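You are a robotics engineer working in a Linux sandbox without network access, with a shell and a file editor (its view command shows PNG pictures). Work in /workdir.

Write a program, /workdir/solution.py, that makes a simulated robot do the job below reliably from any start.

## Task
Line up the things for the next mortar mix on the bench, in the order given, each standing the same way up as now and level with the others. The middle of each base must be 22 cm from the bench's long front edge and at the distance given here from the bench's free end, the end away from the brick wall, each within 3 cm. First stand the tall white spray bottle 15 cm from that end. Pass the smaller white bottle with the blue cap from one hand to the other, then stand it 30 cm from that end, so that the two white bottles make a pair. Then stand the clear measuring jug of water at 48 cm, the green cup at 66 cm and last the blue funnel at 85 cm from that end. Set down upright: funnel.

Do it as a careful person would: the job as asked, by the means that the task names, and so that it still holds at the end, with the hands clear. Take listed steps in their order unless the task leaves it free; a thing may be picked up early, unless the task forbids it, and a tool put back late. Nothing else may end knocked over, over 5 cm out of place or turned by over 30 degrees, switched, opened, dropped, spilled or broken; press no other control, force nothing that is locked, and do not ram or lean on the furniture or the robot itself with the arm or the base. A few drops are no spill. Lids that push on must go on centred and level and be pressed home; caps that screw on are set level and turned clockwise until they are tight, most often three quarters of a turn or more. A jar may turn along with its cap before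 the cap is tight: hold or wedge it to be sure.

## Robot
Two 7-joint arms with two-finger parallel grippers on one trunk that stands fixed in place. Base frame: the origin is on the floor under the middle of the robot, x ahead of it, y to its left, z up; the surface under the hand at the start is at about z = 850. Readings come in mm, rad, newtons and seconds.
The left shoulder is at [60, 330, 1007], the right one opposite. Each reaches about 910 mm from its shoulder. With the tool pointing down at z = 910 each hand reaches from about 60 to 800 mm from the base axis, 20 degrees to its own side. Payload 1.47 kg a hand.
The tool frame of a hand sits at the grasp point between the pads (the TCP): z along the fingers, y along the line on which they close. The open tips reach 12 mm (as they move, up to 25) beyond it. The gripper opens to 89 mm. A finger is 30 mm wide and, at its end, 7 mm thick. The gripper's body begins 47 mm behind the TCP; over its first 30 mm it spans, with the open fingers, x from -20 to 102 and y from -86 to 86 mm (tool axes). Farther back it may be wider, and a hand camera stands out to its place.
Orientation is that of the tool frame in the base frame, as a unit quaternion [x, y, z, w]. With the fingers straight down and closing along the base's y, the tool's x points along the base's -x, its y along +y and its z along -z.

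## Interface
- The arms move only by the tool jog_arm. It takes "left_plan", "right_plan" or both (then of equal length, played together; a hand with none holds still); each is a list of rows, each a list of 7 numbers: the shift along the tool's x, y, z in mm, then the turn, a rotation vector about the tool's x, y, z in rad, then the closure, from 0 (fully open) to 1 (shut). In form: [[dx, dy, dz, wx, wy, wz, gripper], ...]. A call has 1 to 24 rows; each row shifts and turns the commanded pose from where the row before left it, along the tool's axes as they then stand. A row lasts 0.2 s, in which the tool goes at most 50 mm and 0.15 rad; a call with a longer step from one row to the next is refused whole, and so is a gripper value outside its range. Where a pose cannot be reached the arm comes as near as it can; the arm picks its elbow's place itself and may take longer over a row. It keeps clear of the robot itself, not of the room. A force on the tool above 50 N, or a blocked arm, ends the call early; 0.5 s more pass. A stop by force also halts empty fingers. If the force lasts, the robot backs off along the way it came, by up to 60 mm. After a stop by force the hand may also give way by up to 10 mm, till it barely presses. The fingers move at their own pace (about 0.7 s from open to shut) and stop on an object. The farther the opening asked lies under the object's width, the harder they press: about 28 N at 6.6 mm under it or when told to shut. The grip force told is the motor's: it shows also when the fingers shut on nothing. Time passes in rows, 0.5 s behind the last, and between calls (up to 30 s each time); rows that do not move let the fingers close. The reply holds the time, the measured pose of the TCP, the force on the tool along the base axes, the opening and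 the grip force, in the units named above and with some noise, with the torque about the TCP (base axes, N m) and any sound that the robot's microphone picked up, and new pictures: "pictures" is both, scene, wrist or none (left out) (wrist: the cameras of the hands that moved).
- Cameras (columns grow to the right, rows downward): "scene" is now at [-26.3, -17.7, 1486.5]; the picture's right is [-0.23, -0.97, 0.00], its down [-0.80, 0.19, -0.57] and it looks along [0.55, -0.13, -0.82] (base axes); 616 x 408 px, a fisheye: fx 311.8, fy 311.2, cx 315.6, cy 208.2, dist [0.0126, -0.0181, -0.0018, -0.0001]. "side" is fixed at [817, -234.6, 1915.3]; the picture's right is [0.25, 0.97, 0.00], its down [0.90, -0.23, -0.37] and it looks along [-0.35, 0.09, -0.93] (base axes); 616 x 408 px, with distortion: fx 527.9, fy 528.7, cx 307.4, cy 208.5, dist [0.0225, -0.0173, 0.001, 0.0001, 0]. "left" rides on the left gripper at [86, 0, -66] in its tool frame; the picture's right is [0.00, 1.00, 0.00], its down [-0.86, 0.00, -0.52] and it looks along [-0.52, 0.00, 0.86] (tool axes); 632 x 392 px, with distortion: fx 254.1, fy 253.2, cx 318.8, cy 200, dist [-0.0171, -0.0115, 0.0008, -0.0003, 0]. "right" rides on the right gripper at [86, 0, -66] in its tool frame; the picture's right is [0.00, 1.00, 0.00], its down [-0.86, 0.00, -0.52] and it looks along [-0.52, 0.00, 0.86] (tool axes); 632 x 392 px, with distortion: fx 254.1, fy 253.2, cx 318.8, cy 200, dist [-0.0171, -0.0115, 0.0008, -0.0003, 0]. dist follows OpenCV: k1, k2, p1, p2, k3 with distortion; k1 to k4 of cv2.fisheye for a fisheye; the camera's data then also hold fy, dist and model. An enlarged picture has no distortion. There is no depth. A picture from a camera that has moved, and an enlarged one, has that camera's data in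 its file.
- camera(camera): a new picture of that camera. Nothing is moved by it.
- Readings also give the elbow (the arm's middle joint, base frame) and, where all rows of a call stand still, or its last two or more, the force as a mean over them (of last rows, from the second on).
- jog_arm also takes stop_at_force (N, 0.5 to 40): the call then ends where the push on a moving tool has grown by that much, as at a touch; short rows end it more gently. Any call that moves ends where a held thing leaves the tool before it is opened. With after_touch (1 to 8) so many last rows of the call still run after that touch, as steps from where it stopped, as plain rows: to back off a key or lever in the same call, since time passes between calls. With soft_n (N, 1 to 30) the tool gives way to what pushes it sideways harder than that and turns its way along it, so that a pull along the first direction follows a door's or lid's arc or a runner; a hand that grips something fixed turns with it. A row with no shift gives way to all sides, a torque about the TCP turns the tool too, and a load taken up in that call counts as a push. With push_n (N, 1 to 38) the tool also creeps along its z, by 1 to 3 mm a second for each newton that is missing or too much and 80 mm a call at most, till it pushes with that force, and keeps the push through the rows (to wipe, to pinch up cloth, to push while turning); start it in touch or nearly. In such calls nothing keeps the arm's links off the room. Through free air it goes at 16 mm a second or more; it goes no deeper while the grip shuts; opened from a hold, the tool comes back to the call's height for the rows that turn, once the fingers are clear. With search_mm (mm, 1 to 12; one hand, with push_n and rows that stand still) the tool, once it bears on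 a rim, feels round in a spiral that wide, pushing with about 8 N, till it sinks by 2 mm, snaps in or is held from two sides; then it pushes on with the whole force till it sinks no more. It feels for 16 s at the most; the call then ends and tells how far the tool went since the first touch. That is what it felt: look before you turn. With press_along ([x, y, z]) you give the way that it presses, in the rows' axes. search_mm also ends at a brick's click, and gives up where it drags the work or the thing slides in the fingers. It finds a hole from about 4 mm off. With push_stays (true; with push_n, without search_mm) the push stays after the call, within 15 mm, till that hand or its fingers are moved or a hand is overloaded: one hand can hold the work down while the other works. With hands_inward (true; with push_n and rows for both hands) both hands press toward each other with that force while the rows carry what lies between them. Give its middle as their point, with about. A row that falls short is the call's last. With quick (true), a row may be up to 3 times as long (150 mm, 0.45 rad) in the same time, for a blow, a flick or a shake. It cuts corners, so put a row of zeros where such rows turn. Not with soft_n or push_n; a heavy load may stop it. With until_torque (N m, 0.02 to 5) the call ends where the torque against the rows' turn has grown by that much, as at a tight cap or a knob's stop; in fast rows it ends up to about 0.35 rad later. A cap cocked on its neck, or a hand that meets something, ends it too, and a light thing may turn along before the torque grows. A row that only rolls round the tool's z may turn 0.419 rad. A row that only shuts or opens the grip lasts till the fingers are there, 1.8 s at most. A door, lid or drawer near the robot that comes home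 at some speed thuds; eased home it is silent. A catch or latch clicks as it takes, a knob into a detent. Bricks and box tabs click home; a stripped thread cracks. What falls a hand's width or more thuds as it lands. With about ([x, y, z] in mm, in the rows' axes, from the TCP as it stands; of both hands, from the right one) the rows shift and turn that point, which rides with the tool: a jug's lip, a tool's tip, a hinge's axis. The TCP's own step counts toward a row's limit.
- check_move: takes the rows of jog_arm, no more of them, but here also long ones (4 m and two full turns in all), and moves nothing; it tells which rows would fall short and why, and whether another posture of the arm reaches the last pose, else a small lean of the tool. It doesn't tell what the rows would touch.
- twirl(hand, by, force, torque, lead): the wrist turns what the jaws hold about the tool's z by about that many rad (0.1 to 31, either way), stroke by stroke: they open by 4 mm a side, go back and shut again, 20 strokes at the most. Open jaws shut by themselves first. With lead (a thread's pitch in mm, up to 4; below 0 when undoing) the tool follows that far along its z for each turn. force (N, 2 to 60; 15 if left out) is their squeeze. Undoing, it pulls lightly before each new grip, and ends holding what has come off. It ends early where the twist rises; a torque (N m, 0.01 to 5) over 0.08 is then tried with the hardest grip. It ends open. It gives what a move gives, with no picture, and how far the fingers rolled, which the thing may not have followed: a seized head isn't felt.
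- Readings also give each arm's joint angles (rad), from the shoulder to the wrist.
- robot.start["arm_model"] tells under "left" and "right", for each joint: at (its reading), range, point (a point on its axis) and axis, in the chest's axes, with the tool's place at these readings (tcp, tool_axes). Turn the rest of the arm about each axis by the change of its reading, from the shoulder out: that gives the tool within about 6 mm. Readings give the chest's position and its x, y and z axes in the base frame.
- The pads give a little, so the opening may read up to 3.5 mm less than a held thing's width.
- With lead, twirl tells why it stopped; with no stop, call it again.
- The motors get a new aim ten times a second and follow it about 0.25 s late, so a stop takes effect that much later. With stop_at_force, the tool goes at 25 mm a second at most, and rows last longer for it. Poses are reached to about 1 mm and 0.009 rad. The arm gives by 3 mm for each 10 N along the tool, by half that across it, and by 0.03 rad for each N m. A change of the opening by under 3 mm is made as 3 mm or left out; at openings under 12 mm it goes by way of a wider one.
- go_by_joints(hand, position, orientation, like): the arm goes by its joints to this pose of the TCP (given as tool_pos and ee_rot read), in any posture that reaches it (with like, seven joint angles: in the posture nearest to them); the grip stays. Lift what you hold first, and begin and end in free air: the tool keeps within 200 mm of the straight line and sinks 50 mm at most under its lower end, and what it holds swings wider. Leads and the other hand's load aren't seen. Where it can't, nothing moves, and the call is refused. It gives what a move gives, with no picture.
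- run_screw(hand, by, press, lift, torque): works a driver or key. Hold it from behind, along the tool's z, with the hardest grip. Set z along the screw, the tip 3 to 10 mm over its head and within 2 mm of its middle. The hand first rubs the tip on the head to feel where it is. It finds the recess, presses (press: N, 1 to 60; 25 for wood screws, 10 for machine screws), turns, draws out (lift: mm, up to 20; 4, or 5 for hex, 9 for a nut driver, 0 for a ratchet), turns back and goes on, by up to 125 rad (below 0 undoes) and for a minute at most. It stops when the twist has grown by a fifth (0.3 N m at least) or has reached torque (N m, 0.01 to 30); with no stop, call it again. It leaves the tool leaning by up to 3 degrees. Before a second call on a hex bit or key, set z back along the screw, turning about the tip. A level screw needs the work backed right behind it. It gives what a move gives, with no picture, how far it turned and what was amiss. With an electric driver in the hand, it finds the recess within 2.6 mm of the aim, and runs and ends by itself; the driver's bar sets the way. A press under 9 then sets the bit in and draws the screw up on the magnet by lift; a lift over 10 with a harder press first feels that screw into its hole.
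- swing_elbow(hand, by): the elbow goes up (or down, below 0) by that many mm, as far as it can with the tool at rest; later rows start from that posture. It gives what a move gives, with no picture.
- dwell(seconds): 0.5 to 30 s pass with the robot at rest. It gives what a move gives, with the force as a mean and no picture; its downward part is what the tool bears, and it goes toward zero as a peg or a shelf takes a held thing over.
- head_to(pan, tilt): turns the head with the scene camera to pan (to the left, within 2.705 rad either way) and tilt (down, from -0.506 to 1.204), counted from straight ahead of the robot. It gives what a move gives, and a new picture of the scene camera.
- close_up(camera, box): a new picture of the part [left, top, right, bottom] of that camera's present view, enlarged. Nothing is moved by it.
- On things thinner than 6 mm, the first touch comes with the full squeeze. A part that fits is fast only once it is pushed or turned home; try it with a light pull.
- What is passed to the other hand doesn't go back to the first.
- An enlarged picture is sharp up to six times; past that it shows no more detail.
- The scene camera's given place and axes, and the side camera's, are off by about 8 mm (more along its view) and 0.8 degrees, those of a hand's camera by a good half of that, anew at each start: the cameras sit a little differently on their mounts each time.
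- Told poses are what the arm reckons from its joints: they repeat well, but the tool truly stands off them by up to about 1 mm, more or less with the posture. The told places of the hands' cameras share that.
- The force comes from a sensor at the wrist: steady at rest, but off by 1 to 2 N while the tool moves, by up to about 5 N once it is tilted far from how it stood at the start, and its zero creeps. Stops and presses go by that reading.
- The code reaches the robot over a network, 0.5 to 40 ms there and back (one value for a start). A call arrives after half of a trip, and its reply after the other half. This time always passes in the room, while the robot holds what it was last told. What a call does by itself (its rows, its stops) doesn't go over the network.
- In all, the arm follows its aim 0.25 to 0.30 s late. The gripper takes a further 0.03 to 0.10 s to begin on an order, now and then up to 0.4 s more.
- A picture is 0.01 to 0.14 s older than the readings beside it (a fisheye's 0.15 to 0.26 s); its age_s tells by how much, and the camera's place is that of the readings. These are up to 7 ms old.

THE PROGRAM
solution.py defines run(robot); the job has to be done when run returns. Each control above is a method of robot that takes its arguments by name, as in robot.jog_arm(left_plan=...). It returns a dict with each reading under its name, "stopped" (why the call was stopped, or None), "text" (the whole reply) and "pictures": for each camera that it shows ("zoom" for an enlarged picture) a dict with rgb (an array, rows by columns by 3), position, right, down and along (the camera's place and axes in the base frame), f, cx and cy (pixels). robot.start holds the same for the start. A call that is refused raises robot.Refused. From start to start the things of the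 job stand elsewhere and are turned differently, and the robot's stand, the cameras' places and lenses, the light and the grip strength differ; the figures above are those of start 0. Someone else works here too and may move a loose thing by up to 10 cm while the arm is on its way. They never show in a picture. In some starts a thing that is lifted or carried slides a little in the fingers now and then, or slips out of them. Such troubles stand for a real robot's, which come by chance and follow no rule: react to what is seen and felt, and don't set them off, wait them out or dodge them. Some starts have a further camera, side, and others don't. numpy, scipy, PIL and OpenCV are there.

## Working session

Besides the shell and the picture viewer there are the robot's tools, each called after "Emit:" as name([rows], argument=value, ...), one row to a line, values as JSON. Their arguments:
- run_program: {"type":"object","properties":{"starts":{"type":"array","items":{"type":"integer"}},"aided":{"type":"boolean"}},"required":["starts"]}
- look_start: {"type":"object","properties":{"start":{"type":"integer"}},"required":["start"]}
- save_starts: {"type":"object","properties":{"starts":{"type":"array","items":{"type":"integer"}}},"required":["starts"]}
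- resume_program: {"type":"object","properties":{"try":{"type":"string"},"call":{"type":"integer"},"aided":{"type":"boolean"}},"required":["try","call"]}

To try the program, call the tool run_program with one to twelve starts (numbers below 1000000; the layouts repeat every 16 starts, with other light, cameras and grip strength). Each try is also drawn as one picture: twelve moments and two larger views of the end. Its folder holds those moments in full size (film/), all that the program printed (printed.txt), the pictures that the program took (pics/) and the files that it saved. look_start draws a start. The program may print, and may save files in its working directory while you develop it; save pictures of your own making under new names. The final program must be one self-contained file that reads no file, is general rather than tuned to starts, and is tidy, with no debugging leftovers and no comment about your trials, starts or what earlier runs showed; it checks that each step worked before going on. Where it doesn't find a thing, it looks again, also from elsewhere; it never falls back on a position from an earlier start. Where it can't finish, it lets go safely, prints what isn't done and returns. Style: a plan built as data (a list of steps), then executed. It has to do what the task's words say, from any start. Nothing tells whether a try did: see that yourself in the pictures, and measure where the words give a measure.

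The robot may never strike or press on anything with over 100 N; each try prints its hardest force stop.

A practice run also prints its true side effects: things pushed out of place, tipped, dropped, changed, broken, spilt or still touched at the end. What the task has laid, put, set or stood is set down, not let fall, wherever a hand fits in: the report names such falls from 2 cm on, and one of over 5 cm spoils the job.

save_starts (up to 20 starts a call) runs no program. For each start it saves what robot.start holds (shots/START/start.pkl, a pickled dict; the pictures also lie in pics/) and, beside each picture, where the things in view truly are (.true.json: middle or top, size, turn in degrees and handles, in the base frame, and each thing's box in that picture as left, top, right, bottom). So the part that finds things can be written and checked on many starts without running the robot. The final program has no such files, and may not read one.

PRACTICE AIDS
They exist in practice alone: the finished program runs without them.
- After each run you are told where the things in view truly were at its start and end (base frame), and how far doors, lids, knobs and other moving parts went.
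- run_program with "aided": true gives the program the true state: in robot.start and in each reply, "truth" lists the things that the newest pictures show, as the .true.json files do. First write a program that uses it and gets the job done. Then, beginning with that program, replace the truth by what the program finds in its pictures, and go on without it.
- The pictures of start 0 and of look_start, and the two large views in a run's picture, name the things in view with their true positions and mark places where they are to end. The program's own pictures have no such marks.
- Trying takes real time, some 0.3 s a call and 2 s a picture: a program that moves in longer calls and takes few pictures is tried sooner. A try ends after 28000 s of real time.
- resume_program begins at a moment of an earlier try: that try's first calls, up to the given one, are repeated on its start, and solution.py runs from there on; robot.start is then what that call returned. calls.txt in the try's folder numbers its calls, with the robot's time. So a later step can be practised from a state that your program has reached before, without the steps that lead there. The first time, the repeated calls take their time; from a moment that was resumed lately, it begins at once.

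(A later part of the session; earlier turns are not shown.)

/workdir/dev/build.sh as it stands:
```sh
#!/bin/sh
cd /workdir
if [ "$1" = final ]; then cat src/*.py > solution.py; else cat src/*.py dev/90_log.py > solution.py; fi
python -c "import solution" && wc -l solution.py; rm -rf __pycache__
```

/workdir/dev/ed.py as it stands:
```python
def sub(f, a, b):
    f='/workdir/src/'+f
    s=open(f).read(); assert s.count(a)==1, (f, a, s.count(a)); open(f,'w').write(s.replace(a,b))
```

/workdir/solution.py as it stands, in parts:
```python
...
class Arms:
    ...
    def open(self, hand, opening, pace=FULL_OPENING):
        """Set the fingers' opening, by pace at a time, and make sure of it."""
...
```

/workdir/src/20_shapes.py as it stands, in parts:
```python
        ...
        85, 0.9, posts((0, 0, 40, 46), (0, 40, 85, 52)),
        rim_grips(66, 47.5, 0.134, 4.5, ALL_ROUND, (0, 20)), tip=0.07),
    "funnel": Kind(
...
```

```bash
cd /workdir && cat src/40_views.py src/42_outlines.py
```

```text
# ---------------------------------------------------------------- pictures

CAMERAS = ("scene", "left", "right")
MOUNT_DOUBT = np.array([[9, 9, 14, 0.015, 0.015, 0.015]] + [[5, 5, 5, 0.008, 0.008, 0.008]] * 2)
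BENCH_TINT = np.array([1.13, 1.0, 0.88])        # of the bench's top in white light


def sample(image, pixels, outside=0.0):
    """The image's values at pixels of shape (rows, columns, 2)."""
    return cv2.remap(image, pixels.astype(np.float32), None, cv2.INTER_LINEAR,
                     borderMode=cv2.BORDER_CONSTANT, borderValue=(outside,) * 4)


def blurred(image, sigma):
    return cv2.GaussianBlur(image, (0, 0), sigma)


def hidden(points, eye, blockers):
    """Which points lie behind one of the balls."""
    rays = unit(points - eye)
    to = blockers[:, :3] - eye
    along = rays @ to.T
    near = (to ** 2).sum(axis=1) - along ** 2 < blockers[:, 5] ** 2
    return (near & (along > 0) & (along < np.linalg.norm(points - eye, axis=1)[:, None])).any(axis=1)


class View:
    """A picture with the place it was taken from."""

    def __init__(self, camera, picture, robot):
        self.camera = camera
        self.rgb = picture["rgb"].astype(np.float32) + 6
        self.size = np.array(self.rgb.shape[1::-1])
        self.focal = np.array([picture["f"], picture.get("fy", picture["f"])])
        self.centre = np.array([picture["cx"], picture["cy"]])
        self.fisheye = picture.get("model") == "fisheye"
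        self.dist = np.array(picture.get("dist", np.zeros(5)), float)
        axes = np.column_stack([picture[axis] for axis in ("right", "down", "along")])
        self.told = Pose(np.array(picture["position"], float), Rotation.from_matrix(axes).as_matrix())
        self.pose = self.told
        self.white = np.ones(3, np.float32)
        self.robot = robot[np.linalg.norm(robot[:, :3] - self.pose.p, axis=1) > robot[:, 5] + 10]
        self.fields = {}

    def remount(self, mount):
        """Correct the told place by a shift and a turn in the camera's own axes."""
        self.pose = self.told @ Pose(mount[:3], turn(mount[3:]))

    def project(self, points):
        """Pixels of points; far outside the picture for those that the lens cannot see."""
        local = (points - self.pose.p) @ self.pose.R
        x, y, z, k = local[..., 0], local[..., 1], local[..., 2], self.dist
        off_axis = np.hypot(x, y) + 1e-6
        if self.fisheye:
            angle = np.arctan2(off_axis, z)
            scale = angle * np.polyval([*k[::-1], 1], angle ** 2) / off_axis
            x, y, seen = x * scale, y * scale, angle < 1.05
        else:
            seen = z > 0.5 * off_axis
            x, y = x / np.where(seen, z, 1e9), y / np.where(seen, z, 1e9)
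            r2 = x * x + y * y
            scale = 1 + r2 * (k[0] + r2 * (k[1] + r2 * k[4]))
            x, y = (x * scale + 2 * k[2] * x * y + k[3] * (r2 + 2 * x * x),
                    y * scale + 2 * k[3] * x * y + k[2] * (r2 + 2 * y * y))
        return np.where(seen[..., None], np.stack([x, y], axis=-1) * self.focal + self.centre, -1e4)

    def holds(self, pixels):
        return ((pixels >= 1) & (pixels <= self.size - 2)).all(axis=-1)

    def from_above(self):
        """The picture laid onto the plane of the bench's top, and where it covers that plane."""
        pixels = self.project(PLANE)
        behind = hidden(PLANE[::4, ::4].reshape(-1, 3), self.pose.p, self.robot).reshape(PLANE[::4, ::4].shape[:2])
        behind = np.kron(ndimage.binary_dilation(behind), np.ones((4, 4), bool))
        return sample(self.rgb, pixels, 1.0), self.holds(pixels) & ~behind


PLANE_CELL = 2.0
PLANE = np.stack(np.meshgrid(np.arange(160, 1000, PLANE_CELL), np.arange(-880, 800, PLANE_CELL), [BENCH_Z],
                             indexing="ij"), axis=-1)[:, :, 0]


def bench_colour(views):
    """The bench's usual colour in the pictures of one camera: that of the warmer half of its top."""
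    near = (PLANE[..., 0] > 420) & (PLANE[..., 0] < 650) & (np.abs(PLANE[..., 1]) < 420)
    colours = np.vstack([image[covered & near] for image, covered in map(View.from_above, views)])
    warmth = colours[:, 0] / colours[:, 2]
    return np.median(colours[warmth > np.median(warmth)], axis=0)


def tan_share(image, colour):
    """1 where a picture has the bench's tan, 0 where it is grey or of another colour."""
    red, green, blue = np.moveaxis(np.log(blurred(image, 1.0) / colour), -1, 0)
    return (np.clip((0.2 - np.abs(red - blue)) / 0.1, 0, 1) * (np.abs(red + blue - 2 * green) < 0.15)
            * (np.abs(green) < 0.7))


def matches_on_bench(first, second, reach):
    """Pairs of places on the plane where two views from above show the same patch of the bench."""
    half, pairs = 14, []
    (texture_a, usable_a), (texture_b, usable_b) = first, second
    rim = half + reach
    for i, j in np.argwhere((usable_a & usable_b)[rim:-rim:half, rim:-rim:half]) * half + rim:
        fit = cv2.matchTemplate(texture_b[i - rim:i + rim + 1, j - rim:j + rim + 1],
                                texture_a[i - half:i + half + 1, j - half:j + half + 1], cv2.TM_CCOEFF_NORMED)
        a, b = np.unravel_index(fit.argmax(), fit.shape)
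        if fit[a, b] > 0.6 and 0 < a < 2 * reach and 0 < b < 2 * reach:
            peak = [(line[0] - line[2]) / (2 * (line[0] + line[2] - 2 * line[1]) - 1e-9)
                    for line in (fit[a - 1:a + 2, b], fit[a, b - 1:b + 2])]
            shift = (np.array([a, b]) - reach + peak) * PLANE_CELL
            pairs.append([PLANE[i, j], PLANE[i, j] + [*shift, 0]])
    return np.array(pairs).reshape(-1, 2, 3)


def calibrate(views, colours):
    """Mount corrections, one row a camera, that make all views agree on the marks on the bench."""
    mounts = np.zeros((len(CAMERAS), 6))
    for reach, tolerance in ((20, 4.0), (5, 1.0)):
        maps = []
        for view in views:
            image, covered = view.from_above()
            warmth = np.log(image[..., 0] / image[..., 2]) - 0.7 * np.log(image[..., 1])
            tan = cv2.blur(tan_share(image, colours[view.camera]), (29, 29))
            maps.append((np.clip(blurred(warmth, 1.2) - blurred(warmth, 7), -0.15, 0.15),
                         ndimage.minimum_filter(covered, 29) & (tan > 0.45)))
        rays = []
        for (a, first), (b, second) in itertools.combinations(zip(views, maps), 2):
            if a.camera != "scene" or b.camera != "scene":
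                pairs = matches_on_bench(first, second, reach)
                rays.append([(view, view.pose.inverse().place(pairs[:, k])) for k, view in enumerate((a, b))])

        def misfit(scaled):
            for view in views:
                view.remount((scaled.reshape(-1, 6) * MOUNT_DOUBT)[CAMERAS.index(view.camera)])
            apart = []
            for pair in rays:
                hits = []
                for view, local in pair:
                    ray = local @ view.pose.R.T
                    hits.append(view.pose.p[:2] + ray[:, :2] * (BENCH_Z - view.pose.p[2]) / ray[:, 2:])
                apart.append((hits[0] - hits[1]).ravel() / tolerance)
            return np.concatenate([*apart, 0.5 * scaled])

        best = optimize.least_squares(misfit, (mounts / MOUNT_DOUBT).ravel(), loss="cauchy").x
        agreeing = int((np.abs(misfit(best)[:-best.size]) < 2).sum()) // 2
        mounts = best.reshape(-1, 6) * MOUNT_DOUBT
    return mounts, agreeing


@dataclass(frozen=True)
class Bench:
    corner: np.ndarray   # where the front edge meets the free end
    inward: np.ndarray
    along: np.ndarray

    def point(self, from_front, from_end):
        return self.corner + np.multiply.outer(from_front, self.inward) + np.multiply.outer(from_end, self.along)

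    def from_front(self, points):
        return (points - self.corner) @ self.inward

    def from_end(self, points):
        return (points - self.corner) @ self.along


def find_bench(views, colours):
    """The bench's front edge and free end, and how clear they are: the lines at which the tan of its top stops.

    A view only counts for lines that its camera stands inside of; from outside, the shelf below looks the same.
    """
    maps = []
    for view in views:
        image, covered = view.from_above()
        maps.append((view.pose.p, tan_share(image, colours[view.camera]), covered))
    marks = np.arange(-1200, 1200, PLANE_CELL)

    def strongest_step(direction, where):
        steps, weights = np.zeros(len(marks)), np.zeros(len(marks))
        for eye, tan, covered in maps:
            bins = ((PLANE[where & covered] @ direction - marks[0]) / PLANE_CELL + 0.5).astype(int)
            count = np.bincount(bins, minlength=len(marks))
            profile = np.bincount(bins, tan[where & covered], len(marks)) / np.maximum(count, 1)
            weight = ndimage.minimum_filter1d(count, 25) * (marks < eye @ direction)
            steps += weight * np.convolve(profile, [0.03] * 10 + [0.3, 0.4, -0.4, -0.3] + [-0.03] * 10, "same")
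            weights += weight
        steps /= weights + 60
        return steps.max(), marks[steps.argmax()] - PLANE_CELL / 2

    middle = (np.abs(PLANE[..., 1] + 120) < 560) & (PLANE[..., 0] < 620)
    angles = np.radians(np.arange(-15, 15.1, 0.15))
    (front_step, front), angle = max((strongest_step(flat(angle), middle), angle) for angle in angles)
    inward, along = flat(angle), flat(angle - np.pi / 2)
    end_step, end = strongest_step(along, (np.abs(PLANE @ inward - front - 170) < 160) & (PLANE[..., 1] > 100))
    return Bench(front * inward + end * along + BENCH_Z * UP, inward, along), min(front_step, end_step)

# ---------------------------------------------------------------- finding things by their outlines

COLOURS = ("green", "blue")


@dataclass(frozen=True)
class Part:
    cue: str             # what shows its outline: one of the COLOURS, "edge" (any colour) or "glass"
    corners: np.ndarray  # of a convex body, in the thing's frame
    marks: int           # how many points of its outline are looked at
    round: bool = True   # looks the same however the thing is turned


def rings(*rows):
    """Corners on level rings, from rows (height, radius) or (height, radius along x, radius along y)."""
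    circle = flat(np.linspace(0, 2 * np.pi, 32, endpoint=False))
    return np.vstack([circle * (radii[0], radii[-1], 0) + z * UP for z, *radii in rows])


def slab(width, *corners):
    """Corners of a flat body across the thing's y, from its side view's corners (x, z)."""
    return np.array([[x, side * width / 2, z] for x, z in corners for side in (-1, 1)], float)


PARTS = {       # each thing from the top down
    "spray bottle": [
        Part("edge", slab(23, (-43, 268), (22, 268), (33, 255), (39, 230), (-43, 250)), 36, False),
        Part("green", slab(16, (-57, 251), (-57, 267), (-44, 267), (-44, 251)), 10, False),
        Part("green", rings((203, 16.5), (226, 16.5)), 20),
        Part("edge", rings((2, 54, 30), (104, 54, 30), (176, 14)), 40, False)],
    "small bottle": [
        Part("blue", rings((152, 18.5), (168, 18.5)), 40),
        Part("edge", rings((0, 34), (3, 35), (116, 35), (140, 15.5)), 40)],
    "jug": [
        Part("glass", rings((144, 59)), 36),
        Part("glass", rings((44, 50.5)), 36),
        Part("glass", rings((0, 50), (145, 58.5)), 40),
        Part("glass", slab(18, (58, 134), (93, 134), (93, 131), (58, 131)), 10, False),
        Part("glass", slab(19, (91, 128), (98, 128), (98, 32), (91, 32)), 16, False)],
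    "cup": [
        Part("green", rings((0, 40), (85, 51.5)), 60)],
    "funnel": [
        Part("blue", rings((70, 7.5), (125, 5)), 20),
        Part("blue", rings((0, 57.5), (5, 57.5), (70, 7.5)), 60),
        Part("blue", slab(22, (56, 0), (76, 0), (76, 3), (56, 3)), 10, False)],
}


def within(points, polygon):
    sides = np.roll(polygon, -1, axis=0) - polygon
    to = points[:, None] - polygon
    return (sides[:, 0] * to[..., 1] - sides[:, 1] * to[..., 0] > 0).all(axis=1)


def outline(parts, eye):
    """Points of the parts' outlines as seen from eye, the outline's direction at each, and their cues."""
    ahead = unit(parts[0].corners.mean(axis=0) + parts[-1].corners.mean(axis=0) - 2 * eye)
    right = unit(np.array([ahead[1] + 1e-6, -ahead[0], 0]))
    axes = np.column_stack([right, np.cross(ahead, right), ahead])

    def on_screen(points):
        local = (points - eye) @ axes
        return local[:, :2] / np.maximum(local[:, 2:], 5)

    hulls = [part.corners[cv2.convexHull(np.float32(on_screen(part.corners)), returnPoints=False)[:, 0]]
             for part in parts]
    lines = []
    for k, (part, hull) in enumerate(zip(parts, hulls)):
        sides = np.roll(hull, -1, axis=0) - hull
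        ends = np.cumsum(np.linalg.norm(sides @ axes[:, :2], axis=1) + 1e-6)
        where = np.interp((np.arange(part.marks) + 0.5) / part.marks * ends[-1], [0, *ends], range(len(hull) + 1))
        side = where.astype(int)
        points = hull[side] + (where - side)[:, None] * sides[side]
        shown = np.ones(part.marks, bool)
        for j, other in enumerate(parts):
            if other.cue != "glass" and (j < k or j > k and other.cue == part.cue != "edge"):
                shown &= ~within(on_screen(points), on_screen(hulls[j]))
        lines.append((points[shown], unit(sides[side][shown]), np.full(shown.sum(), part.cue)))
    return map(np.concatenate, zip(*lines))


def gradient(image):
    return cv2.Sobel(image, -1, 1, 0, scale=1 / 8), cv2.Sobel(image, -1, 0, 1, scale=1 / 8)


def colour_field(logs, colour, blur):
    """The way into a colour at each pixel of a picture's logarithm."""
    red, green, blue = np.moveaxis(logs, -1, 0)
    share = green - np.maximum(red, blue) - 0.08 if colour == "green" else np.minimum(blue - red - 0.3, blue - green)
    return np.dstack(gradient(blurred(np.clip(share / 0.16, 0, 1), blur))) * 2.5 * np.hypot(blur, 0.8)


def edge_field(logs, blur):
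    """The doubled angle of the edges' normal at each pixel of a picture's logarithm, as a vector."""
    gx, gy = gradient(logs)
    tensor = np.dstack([term.sum(axis=2) for term in (gx * gx - gy * gy, 2 * gx * gy, gx * gx + gy * gy)])
    noise = np.median(tensor[..., 2])
    tensor = blurred(tensor / np.sqrt(tensor[..., 2:] + noise), blur)
    return tensor[..., :2] / (0.6 * tensor[..., 2:] + 0.4 * blurred(tensor[..., 2:], 2.5 * blur)[..., None])


def cue_at(view, cue, blur, pixels):
    """The two numbers of a cue's field at each of the pixels."""
    key, stride = (cue if cue in COLOURS else "edge", blur), int(max(blur / 2, 1))
    if key not in view.fields:
        logs = np.log(blurred(view.rgb / view.white, 0.8))
        vectors = colour_field(logs, cue, blur) if cue in COLOURS else edge_field(logs, blur)
        view.fields[key] = vectors[::stride, ::stride].astype(np.float32)
    return sample(view.fields[key], pixels / stride)


def match(views, parts, pose, shifts, reach, blockers):
    """For each shift of the pose: how well the views show the outline, and how many views' worth of it is in sight."""
    total, seen = np.zeros(len(shifts)), np.zeros(len(shifts))
    count = sum(part.marks for part in parts)
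    for view in views:
        eye = view.pose.p
        points, directions, cues = outline(parts, pose.inverse().place(eye))
        points, directions = pose.place(points), directions @ pose.R.T
        pixels, further = view.project(np.array([points, points + directions]))
        shown = (np.abs(pixels - view.size / 2) < 0.7 * view.size).all(axis=1)
        shown &= ~hidden(points, eye, np.vstack([view.robot, blockers]))
        normals = np.arctan2(*((further - pixels) * (1, -1)).T)
        blur = 2.0 ** np.clip(np.round(np.log2(reach * view.focal[0] / np.linalg.norm(pose.p + 80 * UP - eye))), 0, 4)
        for cue in set(cues[shown]):
            chosen = shown & (cues == cue)
            angle = normals[chosen] * (1 if cue in COLOURS else 2)
            pixels = view.project(points[chosen] + shifts[:, None])
            found, inside = cue_at(view, cue, blur, pixels), view.holds(pixels)
            total += (inside * (found[..., 0] * np.cos(angle) + found[..., 1] * np.sin(angle))).sum(axis=1) / count
            seen += inside.sum(axis=1) / count
    return total / (seen + 0.15), seen


@dataclass(frozen=True)
class Sighting:
    pose: Pose
    fit: float           # near 1 where the whole outline shows, near 0 for a wrong guess
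    seen: float          # how many views' worth of the outline could be looked at


def best_nearby(views, parts, pose, span, step, blockers):
    """The best fit within span of the pose."""
    line = np.arange(-span, span + step / 2, step)
    shifts = np.array([[x, y, 0] for x in line for y in line])
    fit, seen = match(views, parts, pose, shifts, max(0.55 * step, 1.1), blockers)
    return Sighting(pose.shifted(shifts[fit.argmax()]), fit.max(), seen[fit.argmax()])


def best_turned(views, parts, pose, span, step, turns, blockers, flank=0):
    """The pose that fits best when turned by one of the turns (degrees); small turns are kept as small as may be.

    A small part such as a handle shows as a narrow peak: it counts by how it stands out from flank turns further on.
    """
    sightings = [best_nearby(views, parts, Pose(pose.p, turn(angle * UP) @ pose.R), span, step, blockers)
                 for angle in np.radians(turns)]
    fits = np.array([sighting.fit for sighting in sightings])
    if flank:
        fits = fits - np.maximum(np.roll(fits, flank), np.roll(fits, -flank))
    elif np.ptp(turns) < 90:
        fits = fits - 0.002 * np.abs(turns)
    return sightings[fits.argmax()].pose


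def refine(views, name, pose, blockers, swing=12):
    """The best fit close to the pose, turned by up to swing degrees."""
    parts = PARTS[name]
    turning = [part for part in parts if not part.round]
    if not turning:
        pose = best_nearby(views, parts, pose, 16, 4, blockers).pose
    elif 2 * len(turning) > len(parts):
        pose = best_turned(views, parts, pose, 16, 4, range(-swing, swing + 1, 12), blockers)
        pose = best_turned(views, parts, pose, 4, 2, range(-6, 7, 2), blockers)
    else:
        for span, step in ((16, 4), (3, 1)):
            pose = best_nearby(views, [part for part in parts if part.round], pose, span, step, blockers).pose
        pose = best_turned(views, parts, pose, 0, 2, range(-swing, swing + 1, 3), blockers, flank=4 * (swing == 180))
    return best_nearby(views, parts, pose, 4, 1, blockers)


def search(views, name, spots, blockers):
    """The best fit within 50 mm of any of the spots, turned any way."""
    parts = [part for part in PARTS[name] if part.round]
    rough = [best_nearby(views, parts, Pose(spot), 48, 8, blockers) for spot in spots]
    rough.sort(key=lambda sighting: -sighting.fit)
    return max((refine(views, name, sighting.pose, blockers, 180) for sighting in rough[:4]),
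               key=lambda sighting: sighting.fit)
```

```bash
cd /workdir && python - <<'EOF'
import sys; sys.path.insert(0,'dev')
from ed import sub
sub('20_shapes.py', 'tip=0.07)', 'tip=0.15)')
EOF
dev/build.sh final && diff solution.py dev/final_v1.py; cp solution.py dev/final_v2.py; python -c "import ast;ast.parse(open('solution.py').read())"; cat dev/sum.sh; ls runs/023 | head -30
```

```text
1360 solution.py
223c223
<         rim_grips(66, 47.5, 0.134, 4.5, ALL_ROUND, (0, 20)), tip=0.15),
---
>         rim_grips(66, 47.5, 0.134, 4.5, ALL_ROUND, (0, 20)), tip=0.07),
#!/bin/sh
# compact summary of runs: dev/sum.sh 014
for d in /workdir/runs/$1_*; do echo "#### $(basename $d)"; 
grep -v "^    \. \|trigger\|bottle cap" $d/log.txt | awk '
/^==|^   take|^   gripped|^   route room|^   let go|^   found|^calibrate|^clearness|^   meeting|^tour \(0|^Done|^   check/ {next}
/^untwist/ {u++; next}
/^     see/ { if ($0 ~ /fit 0\.[0-3]/ || $0 ~ /shift (1[4-9]|[2-9][0-9]|[0-9][0-9][0-9]) /) print; next }
/truth.*moved \[ *-?[0-3]\. +-?[0-3]\. +-?[0-9]+\.\] tilt [01] / {next}
/truth cup moved .* -2[4-8]\.\] tilt 2/ {next}
/^END/ {e=e " " $0; next}
/^sim/ {print substr($0,1,30), "untwists", u; next}
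{print}
END {gsub(/END |tilt 0|  +/," ",e); print e}'; donels: cannot access 'runs/023': No such file or directory
```

Emit:
run_program(starts=[1008,1009,1010,1011,1012,1013,1014,1015,1016,1017,1018,1019])

```text
start 1008: the program ran to its end; ended at 254 s after 191 calls; force stops 0; side effects: none; picture: runs/028_start1008/film.png
truly, at the start (base frame, mm): spray bottle middle [524.0, -43.0, 985.0], turned -90.0 degrees; front of the bench top [440.0, -450.0, 850.0], turned -90.0 degrees; plasticiser bottle middle [526.0, -365.0, 932.0], turned -39.0 degrees; measuring jug middle [665.0, -216.0, 922.0], turned -90.0 degrees; mixing cup middle [447.0, -552.0, 893.0], turned 2.0 degrees; funnel middle [390.0, -166.0, 912.0], turned -90.0 degrees; spray bottle trigger middle [524.0, -6.0, 1075.0], turned to -0.0 degrees (shut 0.0, open 20.0); bottle cap middle [526.0, -365.0, 1010.0], turned -39.0 degrees; bench scale tare button middle [716.0, 50.0, 914.0], slid to -0.0 (shut 0.0, open 2.0)
truly, at the end (base frame, mm): spray bottle middle [529.0, 299.0, 985.0], turned -90.0 degrees; front of the bench top [440.0, -450.0, 850.0], turned -90.0 degrees; plasticiser bottle middle [529.0, 151.0, 932.0], turned -39.0 degrees; measuring jug middle [528.0, -43.0, 922.0], turned -87.0 degrees; mixing cup middle [530.0, -208.0, 893.0], turned 2.0 degrees; funnel middle [520.0, -411.0, 912.0], turned -90.0 degrees; spray bottle trigger middle [530.0, 336.0, 1075.0], turned to -0.0 degrees (shut 0.0, open 20.0); bottle cap middle [529.0, 151.0, 1010.0], turned -39.0 degrees
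truly, parts that move: spray bottle trigger turns from 0 (shut) to 20 (open) degrees: -0 at the start, -0 to -0 on the way, -0 at the end; bench scale tare button slides from 0 (shut) to 2 (open) mm: -0 at the start, -0 to -0 on the way, -0 at the end; power isolator turns from -90 (shut) to 0 (open) degrees: 0 at the start, 0 to 0 on the way, 0 at the end; belt direction switch turns from -40 (shut) to 40 (open) degrees: 40 at the start, 40 to 40 on the way, 40 at the end; belt speed dial turns from -60 (shut) to 60 (open) degrees: 0 at the start, 0 to 0 on the way, 0 at the end; agitator switch turns from -40 (shut) to 40 (open) degrees: -40 at the start, -40 to -40 on the way, -40 at the end; count reset button slides from 0 (shut) to 5 (open) mm: -0 at the start, -0 to -0 on the way, -0 at the end; stop button slides from 0 (shut) to 5 (open) mm: -0 at the start, -0 to -0 on the way, -0 at the end
Done: stand the spray bottle
Done: pass the small bottle
Done: stand the jug
Done: stand the cup
Done: stand the funnel

start 1009: the program ran to its end; ended at 262 s after 194 calls; force stops 0; side effects: none; picture: runs/028_start1009/film.png
truly, at the start (base frame, mm): spray bottle middle [498.0, 94.0, 985.0], turned -90.0 degrees; front of the bench top [490.0, -400.0, 850.0], turned -90.0 degrees; plasticiser bottle middle [410.0, -271.0, 932.0], turned -112.0 degrees; measuring jug middle [678.0, -188.0, 922.0], turned -90.0 degrees; mixing cup middle [566.0, -541.0, 893.0], turned 124.0 degrees; funnel middle [440.0, -130.0, 912.0], turned -90.0 degrees; spray bottle trigger middle [498.0, 131.0, 1075.0], turned to -0.0 degrees (shut 0.0, open 20.0); bottle cap middle [410.0, -271.0, 1010.0], turned -112.0 degrees
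truly, at the end (base frame, mm): spray bottle middle [579.0, 350.0, 985.0], turned -90.0 degrees; front of the bench top [490.0, -400.0, 850.0], turned -90.0 degrees; plasticiser bottle middle [575.0, 201.0, 932.0], turned -112.0 degrees; measuring jug middle [577.0, 7.0, 922.0], turned -89.0 degrees; mixing cup middle [582.0, -159.0, 893.0], turned 130.0 degrees; funnel middle [583.0, -358.0, 912.0], turned -90.0 degrees; spray bottle trigger middle [579.0, 386.0, 1075.0], turned to -0.0 degrees (shut 0.0, open 20.0); bottle cap middle [575.0, 201.0, 1010.0], turned -112.0 degrees
truly, parts that move: spray bottle trigger turns from 0 (shut) to 20 (open) degrees: -0 at the start, -0 to -0 on the way, -0 at the end; bench scale tare button slides from 0 (shut) to 2 (open) mm: -0 at the start, -0 to -0 on the way, -0 at the end; power isolator turns from -90 (shut) to 0 (open) degrees: 0 at the start, 0 to 0 on the way, 0 at the end; belt direction switch turns from -40 (shut) to 40 (open) degrees: 40 at the start, 40 to 40 on the way, 40 at the end; start button slides from 0 (shut) to 5 (open) mm: -0 at the start, -0 to -0 on the way, -0 at the end; belt speed dial turns from -60 (shut) to 60 (open) degrees: 0 at the start, 0 to 0 on the way, 0 at the end; stop button slides from 0 (shut) to 5 (open) mm: -0 at the start, -0 to -0 on the way, -0 at the end; agitator switch turns from -40 (shut) to 40 (open) degrees: -40 at the start, -40 to -40 on the way, -40 at the end
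Done: stand the spray bottle
Done: pass the small bottle
Done: stand the jug
Done: stand the cup
Done: stand the funnel

start 1010: the program ran to its end; ended at 250 s after 190 calls; force stops 0; side effects: none; picture: runs/028_start1010/film.png
truly, at the start (base frame, mm): spray bottle middle [448.0, 221.0, 985.0], turned -90.0 degrees; front of the bench top [490.0, -350.0, 850.0], turned -90.0 degrees; plasticiser bottle middle [525.0, -252.0, 932.0], turned -86.0 degrees; measuring jug middle [652.0, -173.0, 922.0], turned -90.0 degrees; mixing cup middle [489.0, -431.0, 893.0], turned -79.0 degrees; funnel middle [438.0, -44.0, 912.0], turned 177.0 degrees; spray bottle trigger middle [448.0, 258.0, 1075.0], turned to -0.0 degrees (shut 0.0, open 20.0); bottle cap middle [525.0, -252.0, 1010.0], turned -86.0 degrees; bench scale tare button middle [766.0, 150.0, 914.0], slid to -0.0 (shut 0.0, open 2.0)
truly, at the end (base frame, mm): spray bottle middle [578.0, 402.0, 985.0], turned -90.0 degrees; front of the bench top [490.0, -350.0, 850.0], turned -90.0 degrees; plasticiser bottle middle [578.0, 250.0, 932.0], turned -86.0 degrees; measuring jug middle [577.0, 55.0, 922.0], turned -90.0 degrees; mixing cup middle [578.0, -111.0, 893.0], turned -79.0 degrees; funnel middle [570.0, -298.0, 912.0], turned 178.0 degrees; spray bottle trigger middle [578.0, 438.0, 1075.0], turned to -0.0 degrees (shut 0.0, open 20.0); bottle cap middle [578.0, 250.0, 1010.0], turned -86.0 degrees
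truly, parts that move: spray bottle trigger turns from 0 (shut) to 20 (open) degrees: -0 at the start, -0 to -0 on the way, -0 at the end; bench scale tare button slides from 0 (shut) to 2 (open) mm: -0 at the start, -0 to -0 on the way, -0 at the end; belt direction switch turns from -40 (shut) to 40 (open) degrees: 40 at the start, 40 to 40 on the way, 40 at the end; belt speed dial turns from -60 (shut) to 60 (open) degrees: 0 at the start, 0 to 0 on the way, 0 at the end; power isolator turns from -90 (shut) to 0 (open) degrees: 0 at the start, 0 to 0 on the way, 0 at the end; agitator switch turns from -40 (shut) to 40 (open) degrees: -40 at the start, -40 to -40 on the way, -40 at the end; stop button slides from 0 (shut) to 5 (open) mm: -0 at the start, -0 to -0 on the way, -0 at the end; count reset button slides from 0 (shut) to 5 (open) mm: -0 at the start, -0 to -0 on the way, -0 at the end
Done: stand the spray bottle
Done: pass the small bottle
Done: stand the jug
Done: stand the cup
Done: stand the funnel

start 1011: the program ran to its end; ended at 257 s after 200 calls; force stops 0; side effects: none; picture: runs/028_start1011/film.png
truly, at the start (base frame, mm): spray bottle middle [384.0, 324.0, 985.0], turned -90.0 degrees; front of the bench top [490.0, -350.0, 850.0], turned -90.0 degrees; plasticiser bottle middle [437.0, -225.0, 932.0], turned 95.0 degrees; measuring jug middle [714.0, -117.0, 922.0], turned -90.0 degrees; mixing cup middle [544.0, -460.0, 893.0], turned -55.0 degrees; funnel middle [409.0, -70.0, 912.0], turned -86.0 degrees; bottle cap middle [437.0, -225.0, 1010.0], turned 95.0 degrees; spray bottle trigger middle [384.0, 360.0, 1075.0], turned to -0.0 degrees (shut 0.0, open 20.0); face brick middle [715.0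, -350.0, 878.0], turned -94.0 degrees
truly, at the end (base frame, mm): spray bottle middle [577.0, 402.0, 985.0], turned -90.0 degrees; front of the bench top [490.0, -350.0, 850.0], turned -90.0 degrees; plasticiser bottle middle [580.0, 252.0, 932.0], turned 96.0 degrees; measuring jug middle [578.0, 56.0, 922.0], turned -90.0 degrees; mixing cup middle [580.0, -112.0, 893.0], turned -50.0 degrees; funnel middle [583.0, -309.0, 912.0], turned -86.0 degrees; spray bottle trigger middle [577.0, 438.0, 1075.0], turned to -0.0 degrees (shut 0.0, open 20.0); bottle cap middle [580.0, 252.0, 1010.0], turned 96.0 degrees
truly, parts that move: spray bottle trigger turns from 0 (shut) to 20 (open) degrees: -0 at the start, -0 to -0 on the way, -0 at the end; bench scale tare button slides from 0 (shut) to 2 (open) mm: -0 at the start, -0 to -0 on the way, -0 at the end; power isolator turns from -90 (shut) to 0 (open) degrees: 0 at the start, 0 to 0 on the way, 0 at the end; belt direction switch turns from -40 (shut) to 40 (open) degrees: 40 at the start, 40 to 40 on the way, 40 at the end; start button slides from 0 (shut) to 5 (open) mm: -0 at the start, -0 to -0 on the way, -0 at the end; stop button slides from 0 (shut) to 5 (open) mm: -0 at the start, -0 to -0 on the way, -0 at the end; belt speed dial turns from -60 (shut) to 60 (open) degrees: 0 at the start, 0 to 0 on the way, 0 at the end; count reset button slides from 0 (shut) to 5 (open) mm: -0 at the start, -0 to -0 on the way, -0 at the end
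cup: the right hand stopped 45 mm short (stopped in row 3 (right hand): the force on the tool changed by as much as was asked; the commanded pose now lies on the row's line, as far along as the tool got)
Done: stand the spray bottle
Done: pass the small bottle
Done: stand the jug
Done: stand the cup
Done: stand the funnel

start 1012: the program ran to its end; ended at 262 s after 196 calls; force stops 0; side effects: none; picture: runs/028_start1012/film.png
truly, at the start (base frame, mm): spray bottle middle [476.0, 200.0, 985.0], turned -90.0 degrees; front of the bench top [490.0, -350.0, 850.0], turned -90.0 degrees; plasticiser bottle middle [580.0, -337.0, 932.0], turned -120.0 degrees; measuring jug middle [708.0, -149.0, 922.0], turned -90.0 degrees; mixing cup middle [529.0, -477.0, 893.0], turned -126.0 degrees; funnel middle [440.0, -85.0, 912.0], turned -90.0 degrees; spray bottle trigger middle [476.0, 236.0, 1075.0], turned to -0.0 degrees (shut 0.0, open 20.0); bottle cap middle [580.0, -337.0, 1010.0], turned -120.0 degrees
truly, at the end (base frame, mm): spray bottle middle [576.0, 402.0, 985.0], turned -90.0 degrees; front of the bench top [490.0, -350.0, 850.0], turned -90.0 degrees; plasticiser bottle middle [579.0, 251.0, 932.0], turned -120.0 degrees; measuring jug middle [576.0, 55.0, 922.0], turned -91.0 degrees; mixing cup middle [579.0, -112.0, 893.0], turned -125.0 degrees; funnel middle [580.0, -307.0, 912.0], turned -90.0 degrees; spray bottle trigger middle [576.0, 439.0, 1075.0], turned to -0.0 degrees (shut 0.0, open 20.0); bottle cap middle [579.0, 251.0, 1010.0], turned -120.0 degrees
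truly, parts that move: spray bottle trigger turns from 0 (shut) to 20 (open) degrees: -0 at the start, -0 to -0 on the way, -0 at the end; bench scale tare button slides from 0 (shut) to 2 (open) mm: -0 at the start, -0 to -0 on the way, -0 at the end; belt speed dial turns from -60 (shut) to 60 (open) degrees: 0 at the start, 0 to 0 on the way, 0 at the end; agitator switch turns from -40 (shut) to 40 (open) degrees: -40 at the start, -40 to -40 on the way, -40 at the end; belt direction switch turns from -40 (shut) to 40 (open) degrees: 40 at the start, 40 to 40 on the way, 40 at the end; emergency stop slides from 0 (shut) to 8 (open) mm: 0 at the start, 0 to 0 on the way, 0 at the end; count reset button slides from 0 (shut) to 5 (open) mm: -0 at the start, -0 to -0 on the way, -0 at the end; power isolator turns from -90 (shut) to 0 (open) degrees: 0 at the start, 0 to 0 on the way, 0 at the end
Done: stand the spray bottle
Done: pass the small bottle
Done: stand the jug
Done: stand the cup
Done: stand the funnel

start 1013: the program ran to its end; ended at 266 s after 193 calls; force stops 0; side effects: none; picture: runs/028_start1013/film.png
truly, at the start (base frame, mm): spray bottle middle [657.0, 6.0, 985.0], turned -90.0 degrees; front of the bench top [540.0, -400.0, 850.0], turned -90.0 degrees; plasticiser bottle middle [477.0, -254.0, 932.0], turned 4.0 degrees; measuring jug middle [773.0, -144.0, 922.0], turned -90.0 degrees; mixing cup middle [579.0, -472.0, 893.0], turned 33.0 degrees; funnel middle [490.0, -90.0, 912.0], turned -90.0 degrees; bottle cap middle [477.0, -254.0, 1010.0], turned 4.0 degrees; spray bottle trigger middle [657.0, 42.0, 1075.0], turned to -0.0 degrees (shut 0.0, open 20.0)
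truly, at the end (base frame, mm): spray bottle middle [631.0, 350.0, 985.0], turned -90.0 degrees; front of the bench top [540.0, -400.0, 850.0], turned -90.0 degrees; plasticiser bottle middle [626.0, 199.0, 932.0], turned 4.0 degrees; measuring jug middle [629.0, 9.0, 922.0], turned -86.0 degrees; mixing cup middle [629.0, -161.0, 893.0], turned 33.0 degrees; funnel middle [630.0, -361.0, 912.0], turned -90.0 degrees; spray bottle trigger middle [631.0, 387.0, 1075.0], turned to -0.0 degrees (shut 0.0, open 20.0); bottle cap middle [626.0, 199.0, 1010.0], turned 4.0 degrees
truly, parts that move: spray bottle trigger turns from 0 (shut) to 20 (open) degrees: -0 at the start, -0 to -0 on the way, -0 at the end; bench scale tare button slides from 0 (shut) to 2 (open) mm: -0 at the start, -0 to -0 on the way, -0 at the end; power isolator turns from -90 (shut) to 0 (open) degrees: 0 at the start, 0 to 0 on the way, 0 at the end; mortar pump slides from 0 (shut) to 35 (open) mm: -0 at the start, -0 to -0 on the way, -0 at the end; start button slides from 0 (shut) to 5 (open) mm: -0 at the start, -0 to -0 on the way, -0 at the end; belt direction switch turns from -40 (shut) to 40 (open) degrees: 40 at the start, 40 to 40 on the way, 40 at the end; stop button slides from 0 (shut) to 5 (open) mm: -0 at the start, -0 to -0 on the way, -0 at the end; belt speed dial turns from -60 (shut) to 60 (open) degrees: 0 at the start, 0 to 0 on the way, 0 at the end
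Done: stand the spray bottle
Done: pass the small bottle
Done: stand the jug
Done: stand the cup
Done: stand the funnel

start 1014: the program ran to its end; ended at 258 s after 192 calls; force stops 0; side effects: none; picture: runs/028_start1014/film.png
truly, at the start (base frame, mm): spray bottle middle [413.0, 160.0, 985.0], turned -90.0 degrees; front of the bench top [440.0, -350.0, 850.0], turned -90.0 degrees; plasticiser bottle middle [402.0, -371.0, 932.0], turned 8.0 degrees; measuring jug middle [604.0, -159.0, 922.0], turned -90.0 degrees; mixing cup middle [515.0, -386.0, 893.0], turned 85.0 degrees; funnel middle [390.0, -74.0, 912.0], turned -90.0 degrees; spray bottle trigger middle [413.0, 197.0, 1075.0], turned to -0.0 degrees (shut 0.0, open 20.0); bottle cap middle [402.0, -371.0, 1010.0], turned 8.0 degrees
truly, at the end (base frame, mm): spray bottle middle [530.0, 406.0, 985.0], turned -90.0 degrees; front of the bench top [440.0, -350.0, 850.0], turned -90.0 degrees; plasticiser bottle middle [528.0, 250.0, 932.0], turned 8.0 degrees; measuring jug middle [523.0, 56.0, 922.0], turned -94.0 degrees; mixing cup middle [524.0, -110.0, 893.0], turned 84.0 degrees; funnel middle [526.0, -308.0, 912.0], turned -90.0 degrees; spray bottle trigger middle [530.0, 442.0, 1075.0], turned to -0.0 degrees (shut 0.0, open 20.0); bottle cap middle [528.0, 250.0, 1010.0], turned 8.0 degrees
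truly, parts that move: spray bottle trigger turns from 0 (shut) to 20 (open) degrees: -0 at the start, -0 to -0 on the way, -0 at the end; bench scale tare button slides from 0 (shut) to 2 (open) mm: -0 at the start, -0 to -0 on the way, -0 at the end; power isolator turns from -90 (shut) to 0 (open) degrees: 0 at the start, 0 to 0 on the way, 0 at the end; belt direction switch turns from -40 (shut) to 40 (open) degrees: 40 at the start, 40 to 40 on the way, 40 at the end; belt speed dial turns from -60 (shut) to 60 (open) degrees: 0 at the start, 0 to 0 on the way, 0 at the end; start button slides from 0 (shut) to 5 (open) mm: -0 at the start, -0 to -0 on the way, -0 at the end; stop button slides from 0 (shut) to 5 (open) mm: -0 at the start, -0 to -0 on the way, -0 at the end; emergency stop slides from 0 (shut) to 8 (open) mm: 0 at the start, 0 to 0 on the way, 0 at the end
Done: stand the spray bottle
Done: pass the small bottle
Done: stand the jug
Done: stand the cup
Done: stand the funnel

start 1015: the program ran to its end; ended at 251 s after 187 calls; force stops 0; side effects: none; picture: runs/028_start1015/film.png
truly, at the start (base frame, mm): spray bottle middle [515.0, 225.0, 985.0], turned -90.0 degrees; front of the bench top [490.0, -350.0, 850.0], turned -90.0 degrees; plasticiser bottle middle [576.0, -305.0, 932.0], turned 163.0 degrees; measuring jug middle [646.0, -117.0, 922.0], turned -90.0 degrees; mixing cup middle [573.0, -452.0, 893.0], turned 18.0 degrees; funnel middle [440.0, -75.0, 912.0], turned -90.0 degrees; spray bottle trigger middle [515.0, 262.0, 1075.0], turned to -0.0 degrees (shut 0.0, open 20.0); bottle cap middle [576.0, -305.0, 1010.0], turned 163.0 degrees
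truly, at the end (base frame, mm): spray bottle middle [581.0, 400.0, 985.0], turned -90.0 degrees; front of the bench top [490.0, -350.0, 850.0], turned -90.0 degrees; plasticiser bottle middle [576.0, 246.0, 932.0], turned 164.0 degrees; measuring jug middle [576.0, 53.0, 922.0], turned -90.0 degrees; mixing cup middle [577.0, -114.0, 893.0], turned 19.0 degrees; funnel middle [580.0, -313.0, 912.0], turned -90.0 degrees; spray bottle trigger middle [581.0, 437.0, 1075.0], turned to -0.0 degrees (shut 0.0, open 20.0); bottle cap middle [576.0, 246.0, 1010.0], turned 164.0 degrees
truly, parts that move: spray bottle trigger turns from 0 (shut) to 20 (open) degrees: -0 at the start, -0 to -0 on the way, -0 at the end; bench scale tare button slides from 0 (shut) to 2 (open) mm: -0 at the start, -0 to -0 on the way, -0 at the end; belt speed dial turns from -60 (shut) to 60 (open) degrees: 0 at the start, 0 to 0 on the way, 0 at the end; belt direction switch turns from -40 (shut) to 40 (open) degrees: 40 at the start, 40 to 40 on the way, 40 at the end; agitator switch turns from -40 (shut) to 40 (open) degrees: -40 at the start, -40 to -40 on the way, -40 at the end; emergency stop slides from 0 (shut) to 8 (open) mm: 0 at the start, 0 to 0 on the way, 0 at the end; power isolator turns from -90 (shut) to 0 (open) degrees: 0 at the start, 0 to 0 on the way, 0 at the end; count reset button slides from 0 (shut) to 5 (open) mm: -0 at the start, -0 to -0 on the way, -0 at the end
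Done: stand the spray bottle
Done: pass the small bottle
Done: stand the jug
Done: stand the cup
Done: stand the funnel

start 1016: the program ran to its end; ended at 284 s after 210 calls; force stops 0; side effects: none; picture: runs/028_start1016/film.png
truly, at the start (base frame, mm): spray bottle middle [491.0, 4.0, 985.0], turned -90.0 degrees; front of the bench top [440.0, -450.0, 850.0], turned -90.0 degrees; plasticiser bottle middle [359.0, -461.0, 932.0], turned 88.0 degrees; measuring jug middle [655.0, -196.0, 922.0], turned -90.0 degrees; mixing cup middle [513.0, -565.0, 893.0], turned 33.0 degrees; funnel middle [390.0, -152.0, 912.0], turned -90.0 degrees; spray bottle trigger middle [491.0, 41.0, 1075.0], turned to -0.0 degrees (shut 0.0, open 20.0); bottle cap middle [359.0, -461.0, 1010.0], turned 88.0 degrees; bench scale tare button middle [716.0, 50.0, 914.0], slid to -0.0 (shut 0.0, open 2.0)
truly, at the end (base frame, mm): spray bottle middle [531.0, 298.0, 985.0], turned -91.0 degrees; front of the bench top [440.0, -450.0, 850.0], turned -90.0 degrees; plasticiser bottle middle [528.0, 149.0, 932.0], turned 83.0 degrees; measuring jug middle [528.0, -43.0, 922.0], turned -87.0 degrees; mixing cup middle [532.0, -208.0, 893.0], turned 34.0 degrees; funnel middle [528.0, -409.0, 912.0], turned -90.0 degrees; spray bottle trigger middle [531.0, 335.0, 1075.0], turned to -0.0 degrees (shut 0.0, open 20.0); bottle cap middle [528.0, 149.0, 1010.0], turned 83.0 degrees
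truly, parts that move: spray bottle trigger turns from 0 (shut) to 20 (open) degrees: -0 at the start, -0 to -0 on the way, -0 at the end; bench scale tare button slides from 0 (shut) to 2 (open) mm: -0 at the start, -0 to -0 on the way, -0 at the end; power isolator turns from -90 (shut) to 0 (open) degrees: 0 at the start, 0 to 0 on the way, 0 at the end; belt direction switch turns from -40 (shut) to 40 (open) degrees: 40 at the start, 40 to 40 on the way, 40 at the end; belt speed dial turns from -60 (shut) to 60 (open) degrees: 0 at the start, 0 to 0 on the way, 0 at the end; start button slides from 0 (shut) to 5 (open) mm: -0 at the start, -0 to -0 on the way, -0 at the end; stop button slides from 0 (shut) to 5 (open) mm: -0 at the start, -0 to -0 on the way, -0 at the end; mortar pump slides from 0 (shut) to 35 (open) mm: -0 at the start, -0 to -0 on the way, -0 at the end
small bottle: the right hand stopped 0 mm short (stopped in row 5 (right hand): the held thing left the tool; the commanded pose is now the measured one)
Done: stand the spray bottle
Done: pass the small bottle
Done: stand the jug
Done: stand the cup
Done: stand the funnel

start 1017: the program ran to its end; ended at 250 s after 192 calls; force stops 0; side effects: none; picture: runs/028_start1017/film.png
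truly, at the start (base frame, mm): spray bottle middle [597.0, 134.0, 985.0], turned -90.0 degrees; front of the bench top [490.0, -350.0, 850.0], turned -90.0 degrees; plasticiser bottle middle [509.0, -262.0, 932.0], turned 54.0 degrees; measuring jug middle [639.0, -183.0, 922.0], turned -90.0 degrees; mixing cup middle [569.0, -453.0, 893.0], turned -18.0 degrees; funnel middle [408.0, 5.0, 912.0], turned 94.0 degrees; bottle cap middle [509.0, -262.0, 1010.0], turned 54.0 degrees; spray bottle trigger middle [597.0, 171.0, 1075.0], turned to -0.0 degrees (shut 0.0, open 20.0)
truly, at the end (base frame, mm): spray bottle middle [580.0, 399.0, 985.0], turned -90.0 degrees; front of the bench top [490.0, -350.0, 850.0], turned -90.0 degrees; plasticiser bottle middle [580.0, 249.0, 932.0], turned 53.0 degrees; measuring jug middle [577.0, 53.0, 922.0], turned -93.0 degrees; mixing cup middle [579.0, -114.0, 893.0], turned -21.0 degrees; funnel middle [582.0, -288.0, 912.0], turned 95.0 degrees; spray bottle trigger middle [580.0, 435.0, 1075.0], turned to -0.0 degrees (shut 0.0, open 20.0); bottle cap middle [580.0, 249.0, 1010.0], turned 53.0 degrees
truly, parts that move: spray bottle trigger turns from 0 (shut) to 20 (open) degrees: -0 at the start, -0 to -0 on the way, -0 at the end; bench scale tare button slides from 0 (shut) to 2 (open) mm: -0 at the start, -0 to -0 on the way, -0 at the end; belt direction switch turns from -40 (shut) to 40 (open) degrees: 40 at the start, 40 to 40 on the way, 40 at the end; belt speed dial turns from -60 (shut) to 60 (open) degrees: 0 at the start, 0 to 0 on the way, 0 at the end; power isolator turns from -90 (shut) to 0 (open) degrees: 0 at the start, 0 to 0 on the way, 0 at the end; agitator switch turns from -40 (shut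) to 40 (open) degrees: -40 at the start, -40 to -40 on the way, -40 at the end; emergency stop slides from 0 (shut) to 8 (open) mm: 0 at the start, 0 to 0 on the way, 0 at the end; count reset button slides from 0 (shut) to 5 (open) mm: -0 at the start, -0 to -0 on the way, -0 at the end
Done: stand the spray bottle
Done: pass the small bottle
Done: stand the jug
Done: stand the cup
Done: stand the funnel

start 1018: the program ran to its end; ended at 279 s after 208 calls; force stops 0; side effects: none; picture: runs/028_start1018/film.png
truly, at the start (base frame, mm): spray bottle middle [626.0, 196.0, 985.0], turned -90.0 degrees; front of the bench top [540.0, -350.0, 850.0], turned -90.0 degrees; plasticiser bottle middle [632.0, -235.0, 932.0], turned 105.0 degrees; measuring jug middle [779.0, -110.0, 922.0], turned -90.0 degrees; mixing cup middle [562.0, -398.0, 893.0], turned -51.0 degrees; funnel middle [480.0, -51.0, 912.0], turned 94.0 degrees; bottle cap middle [632.0, -235.0, 1010.0], turned 105.0 degrees
truly, at the end (base frame, mm): spray bottle middle [627.0, 397.0, 985.0], turned -90.0 degrees; front of the bench top [540.0, -350.0, 850.0], turned -90.0 degrees; plasticiser bottle middle [630.0, 251.0, 932.0], turned 105.0 degrees; measuring jug middle [630.0, 58.0, 922.0], turned -89.0 degrees; mixing cup middle [629.0, -111.0, 893.0], turned -52.0 degrees; funnel middle [630.0, -289.0, 912.0], turned 94.0 degrees; spray bottle trigger middle [627.0, 434.0, 1075.0], turned to -0.0 degrees (shut 0.0, open 20.0); bottle cap middle [630.0, 251.0, 1010.0], turned 105.0 degrees
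truly, parts that move: spray bottle trigger turns from 0 (shut) to 20 (open) degrees: -0 at the start, -0 to -0 on the way, -0 at the end; bench scale tare button slides from 0 (shut) to 2 (open) mm: -0 at the start, -0 to -0 on the way, -0 at the end; belt direction switch turns from -40 (shut) to 40 (open) degrees: 40 at the start, 40 to 40 on the way, 40 at the end; belt speed dial turns from -60 (shut) to 60 (open) degrees: 0 at the start, 0 to 0 on the way, 0 at the end; power isolator turns from -90 (shut) to 0 (open) degrees: 0 at the start, 0 to 0 on the way, 0 at the end; agitator switch turns from -40 (shut) to 40 (open) degrees: -40 at the start, -40 to -40 on the way, -40 at the end; stop button slides from 0 (shut) to 5 (open) mm: -0 at the start, -0 to -0 on the way, -0 at the end; count reset button slides from 0 (shut) to 5 (open) mm: -0 at the start, -0 to -0 on the way, -0 at the end
Done: stand the spray bottle
Done: pass the small bottle
Done: stand the jug
Done: stand the cup
Done: stand the funnel

start 1019: the program ran to its end; ended at 253 s after 188 calls; force stops 0; side effects: none; picture: runs/028_start1019/film.png
truly, at the start (base frame, mm): spray bottle middle [413.0, 193.0, 985.0], turned -90.0 degrees; front of the bench top [490.0, -400.0, 850.0], turned -90.0 degrees; plasticiser bottle middle [437.0, -246.0, 932.0], turned -39.0 degrees; measuring jug middle [696.0, -166.0, 922.0], turned -90.0 degrees; mixing cup middle [469.0, -422.0, 893.0], turned 9.0 degrees; funnel middle [424.0, -69.0, 912.0], turned -29.0 degrees; spray bottle trigger middle [413.0, 230.0, 1075.0], turned to -0.0 degrees (shut 0.0, open 20.0); bottle cap middle [437.0, -246.0, 1010.0], turned -39.0 degrees
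truly, at the end (base frame, mm): spray bottle middle [578.0, 352.0, 985.0], turned -90.0 degrees; front of the bench top [490.0, -400.0, 850.0], turned -90.0 degrees; plasticiser bottle middle [576.0, 202.0, 932.0], turned -40.0 degrees; measuring jug middle [577.0, 7.0, 922.0], turned -87.0 degrees; mixing cup middle [583.0, -157.0, 893.0], turned 7.0 degrees; funnel middle [590.0, -352.0, 912.0], turned -29.0 degrees; spray bottle trigger middle [578.0, 389.0, 1075.0], turned to -0.0 degrees (shut 0.0, open 20.0); bottle cap middle [576.0, 202.0, 1010.0], turned -40.0 degrees
truly, parts that move: spray bottle trigger turns from 0 (shut) to 20 (open) degrees: -0 at the start, -0 to -0 on the way, -0 at the end; bench scale tare button slides from 0 (shut) to 2 (open) mm: -0 at the start, -0 to -0 on the way, -0 at the end; power isolator turns from -90 (shut) to 0 (open) degrees: 0 at the start, 0 to 0 on the way, 0 at the end; belt direction switch turns from -40 (shut) to 40 (open) degrees: 40 at the start, 40 to 40 on the way, 40 at the end; start button slides from 0 (shut) to 5 (open) mm: -0 at the start, -0 to -0 on the way, -0 at the end; stop button slides from 0 (shut) to 5 (open) mm: -0 at the start, -0 to -0 on the way, -0 at the end; belt speed dial turns from -60 (shut) to 60 (open) degrees: 0 at the start, 0 to 0 on the way, 0 at the end; count reset button slides from 0 (shut) to 5 (open) mm: -0 at the start, -0 to -0 on the way, -0 at the end
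Done: stand the spray bottle
Done: pass the small bottle
Done: stand the jug
Done: stand the cup
Done: stand the funnel
```

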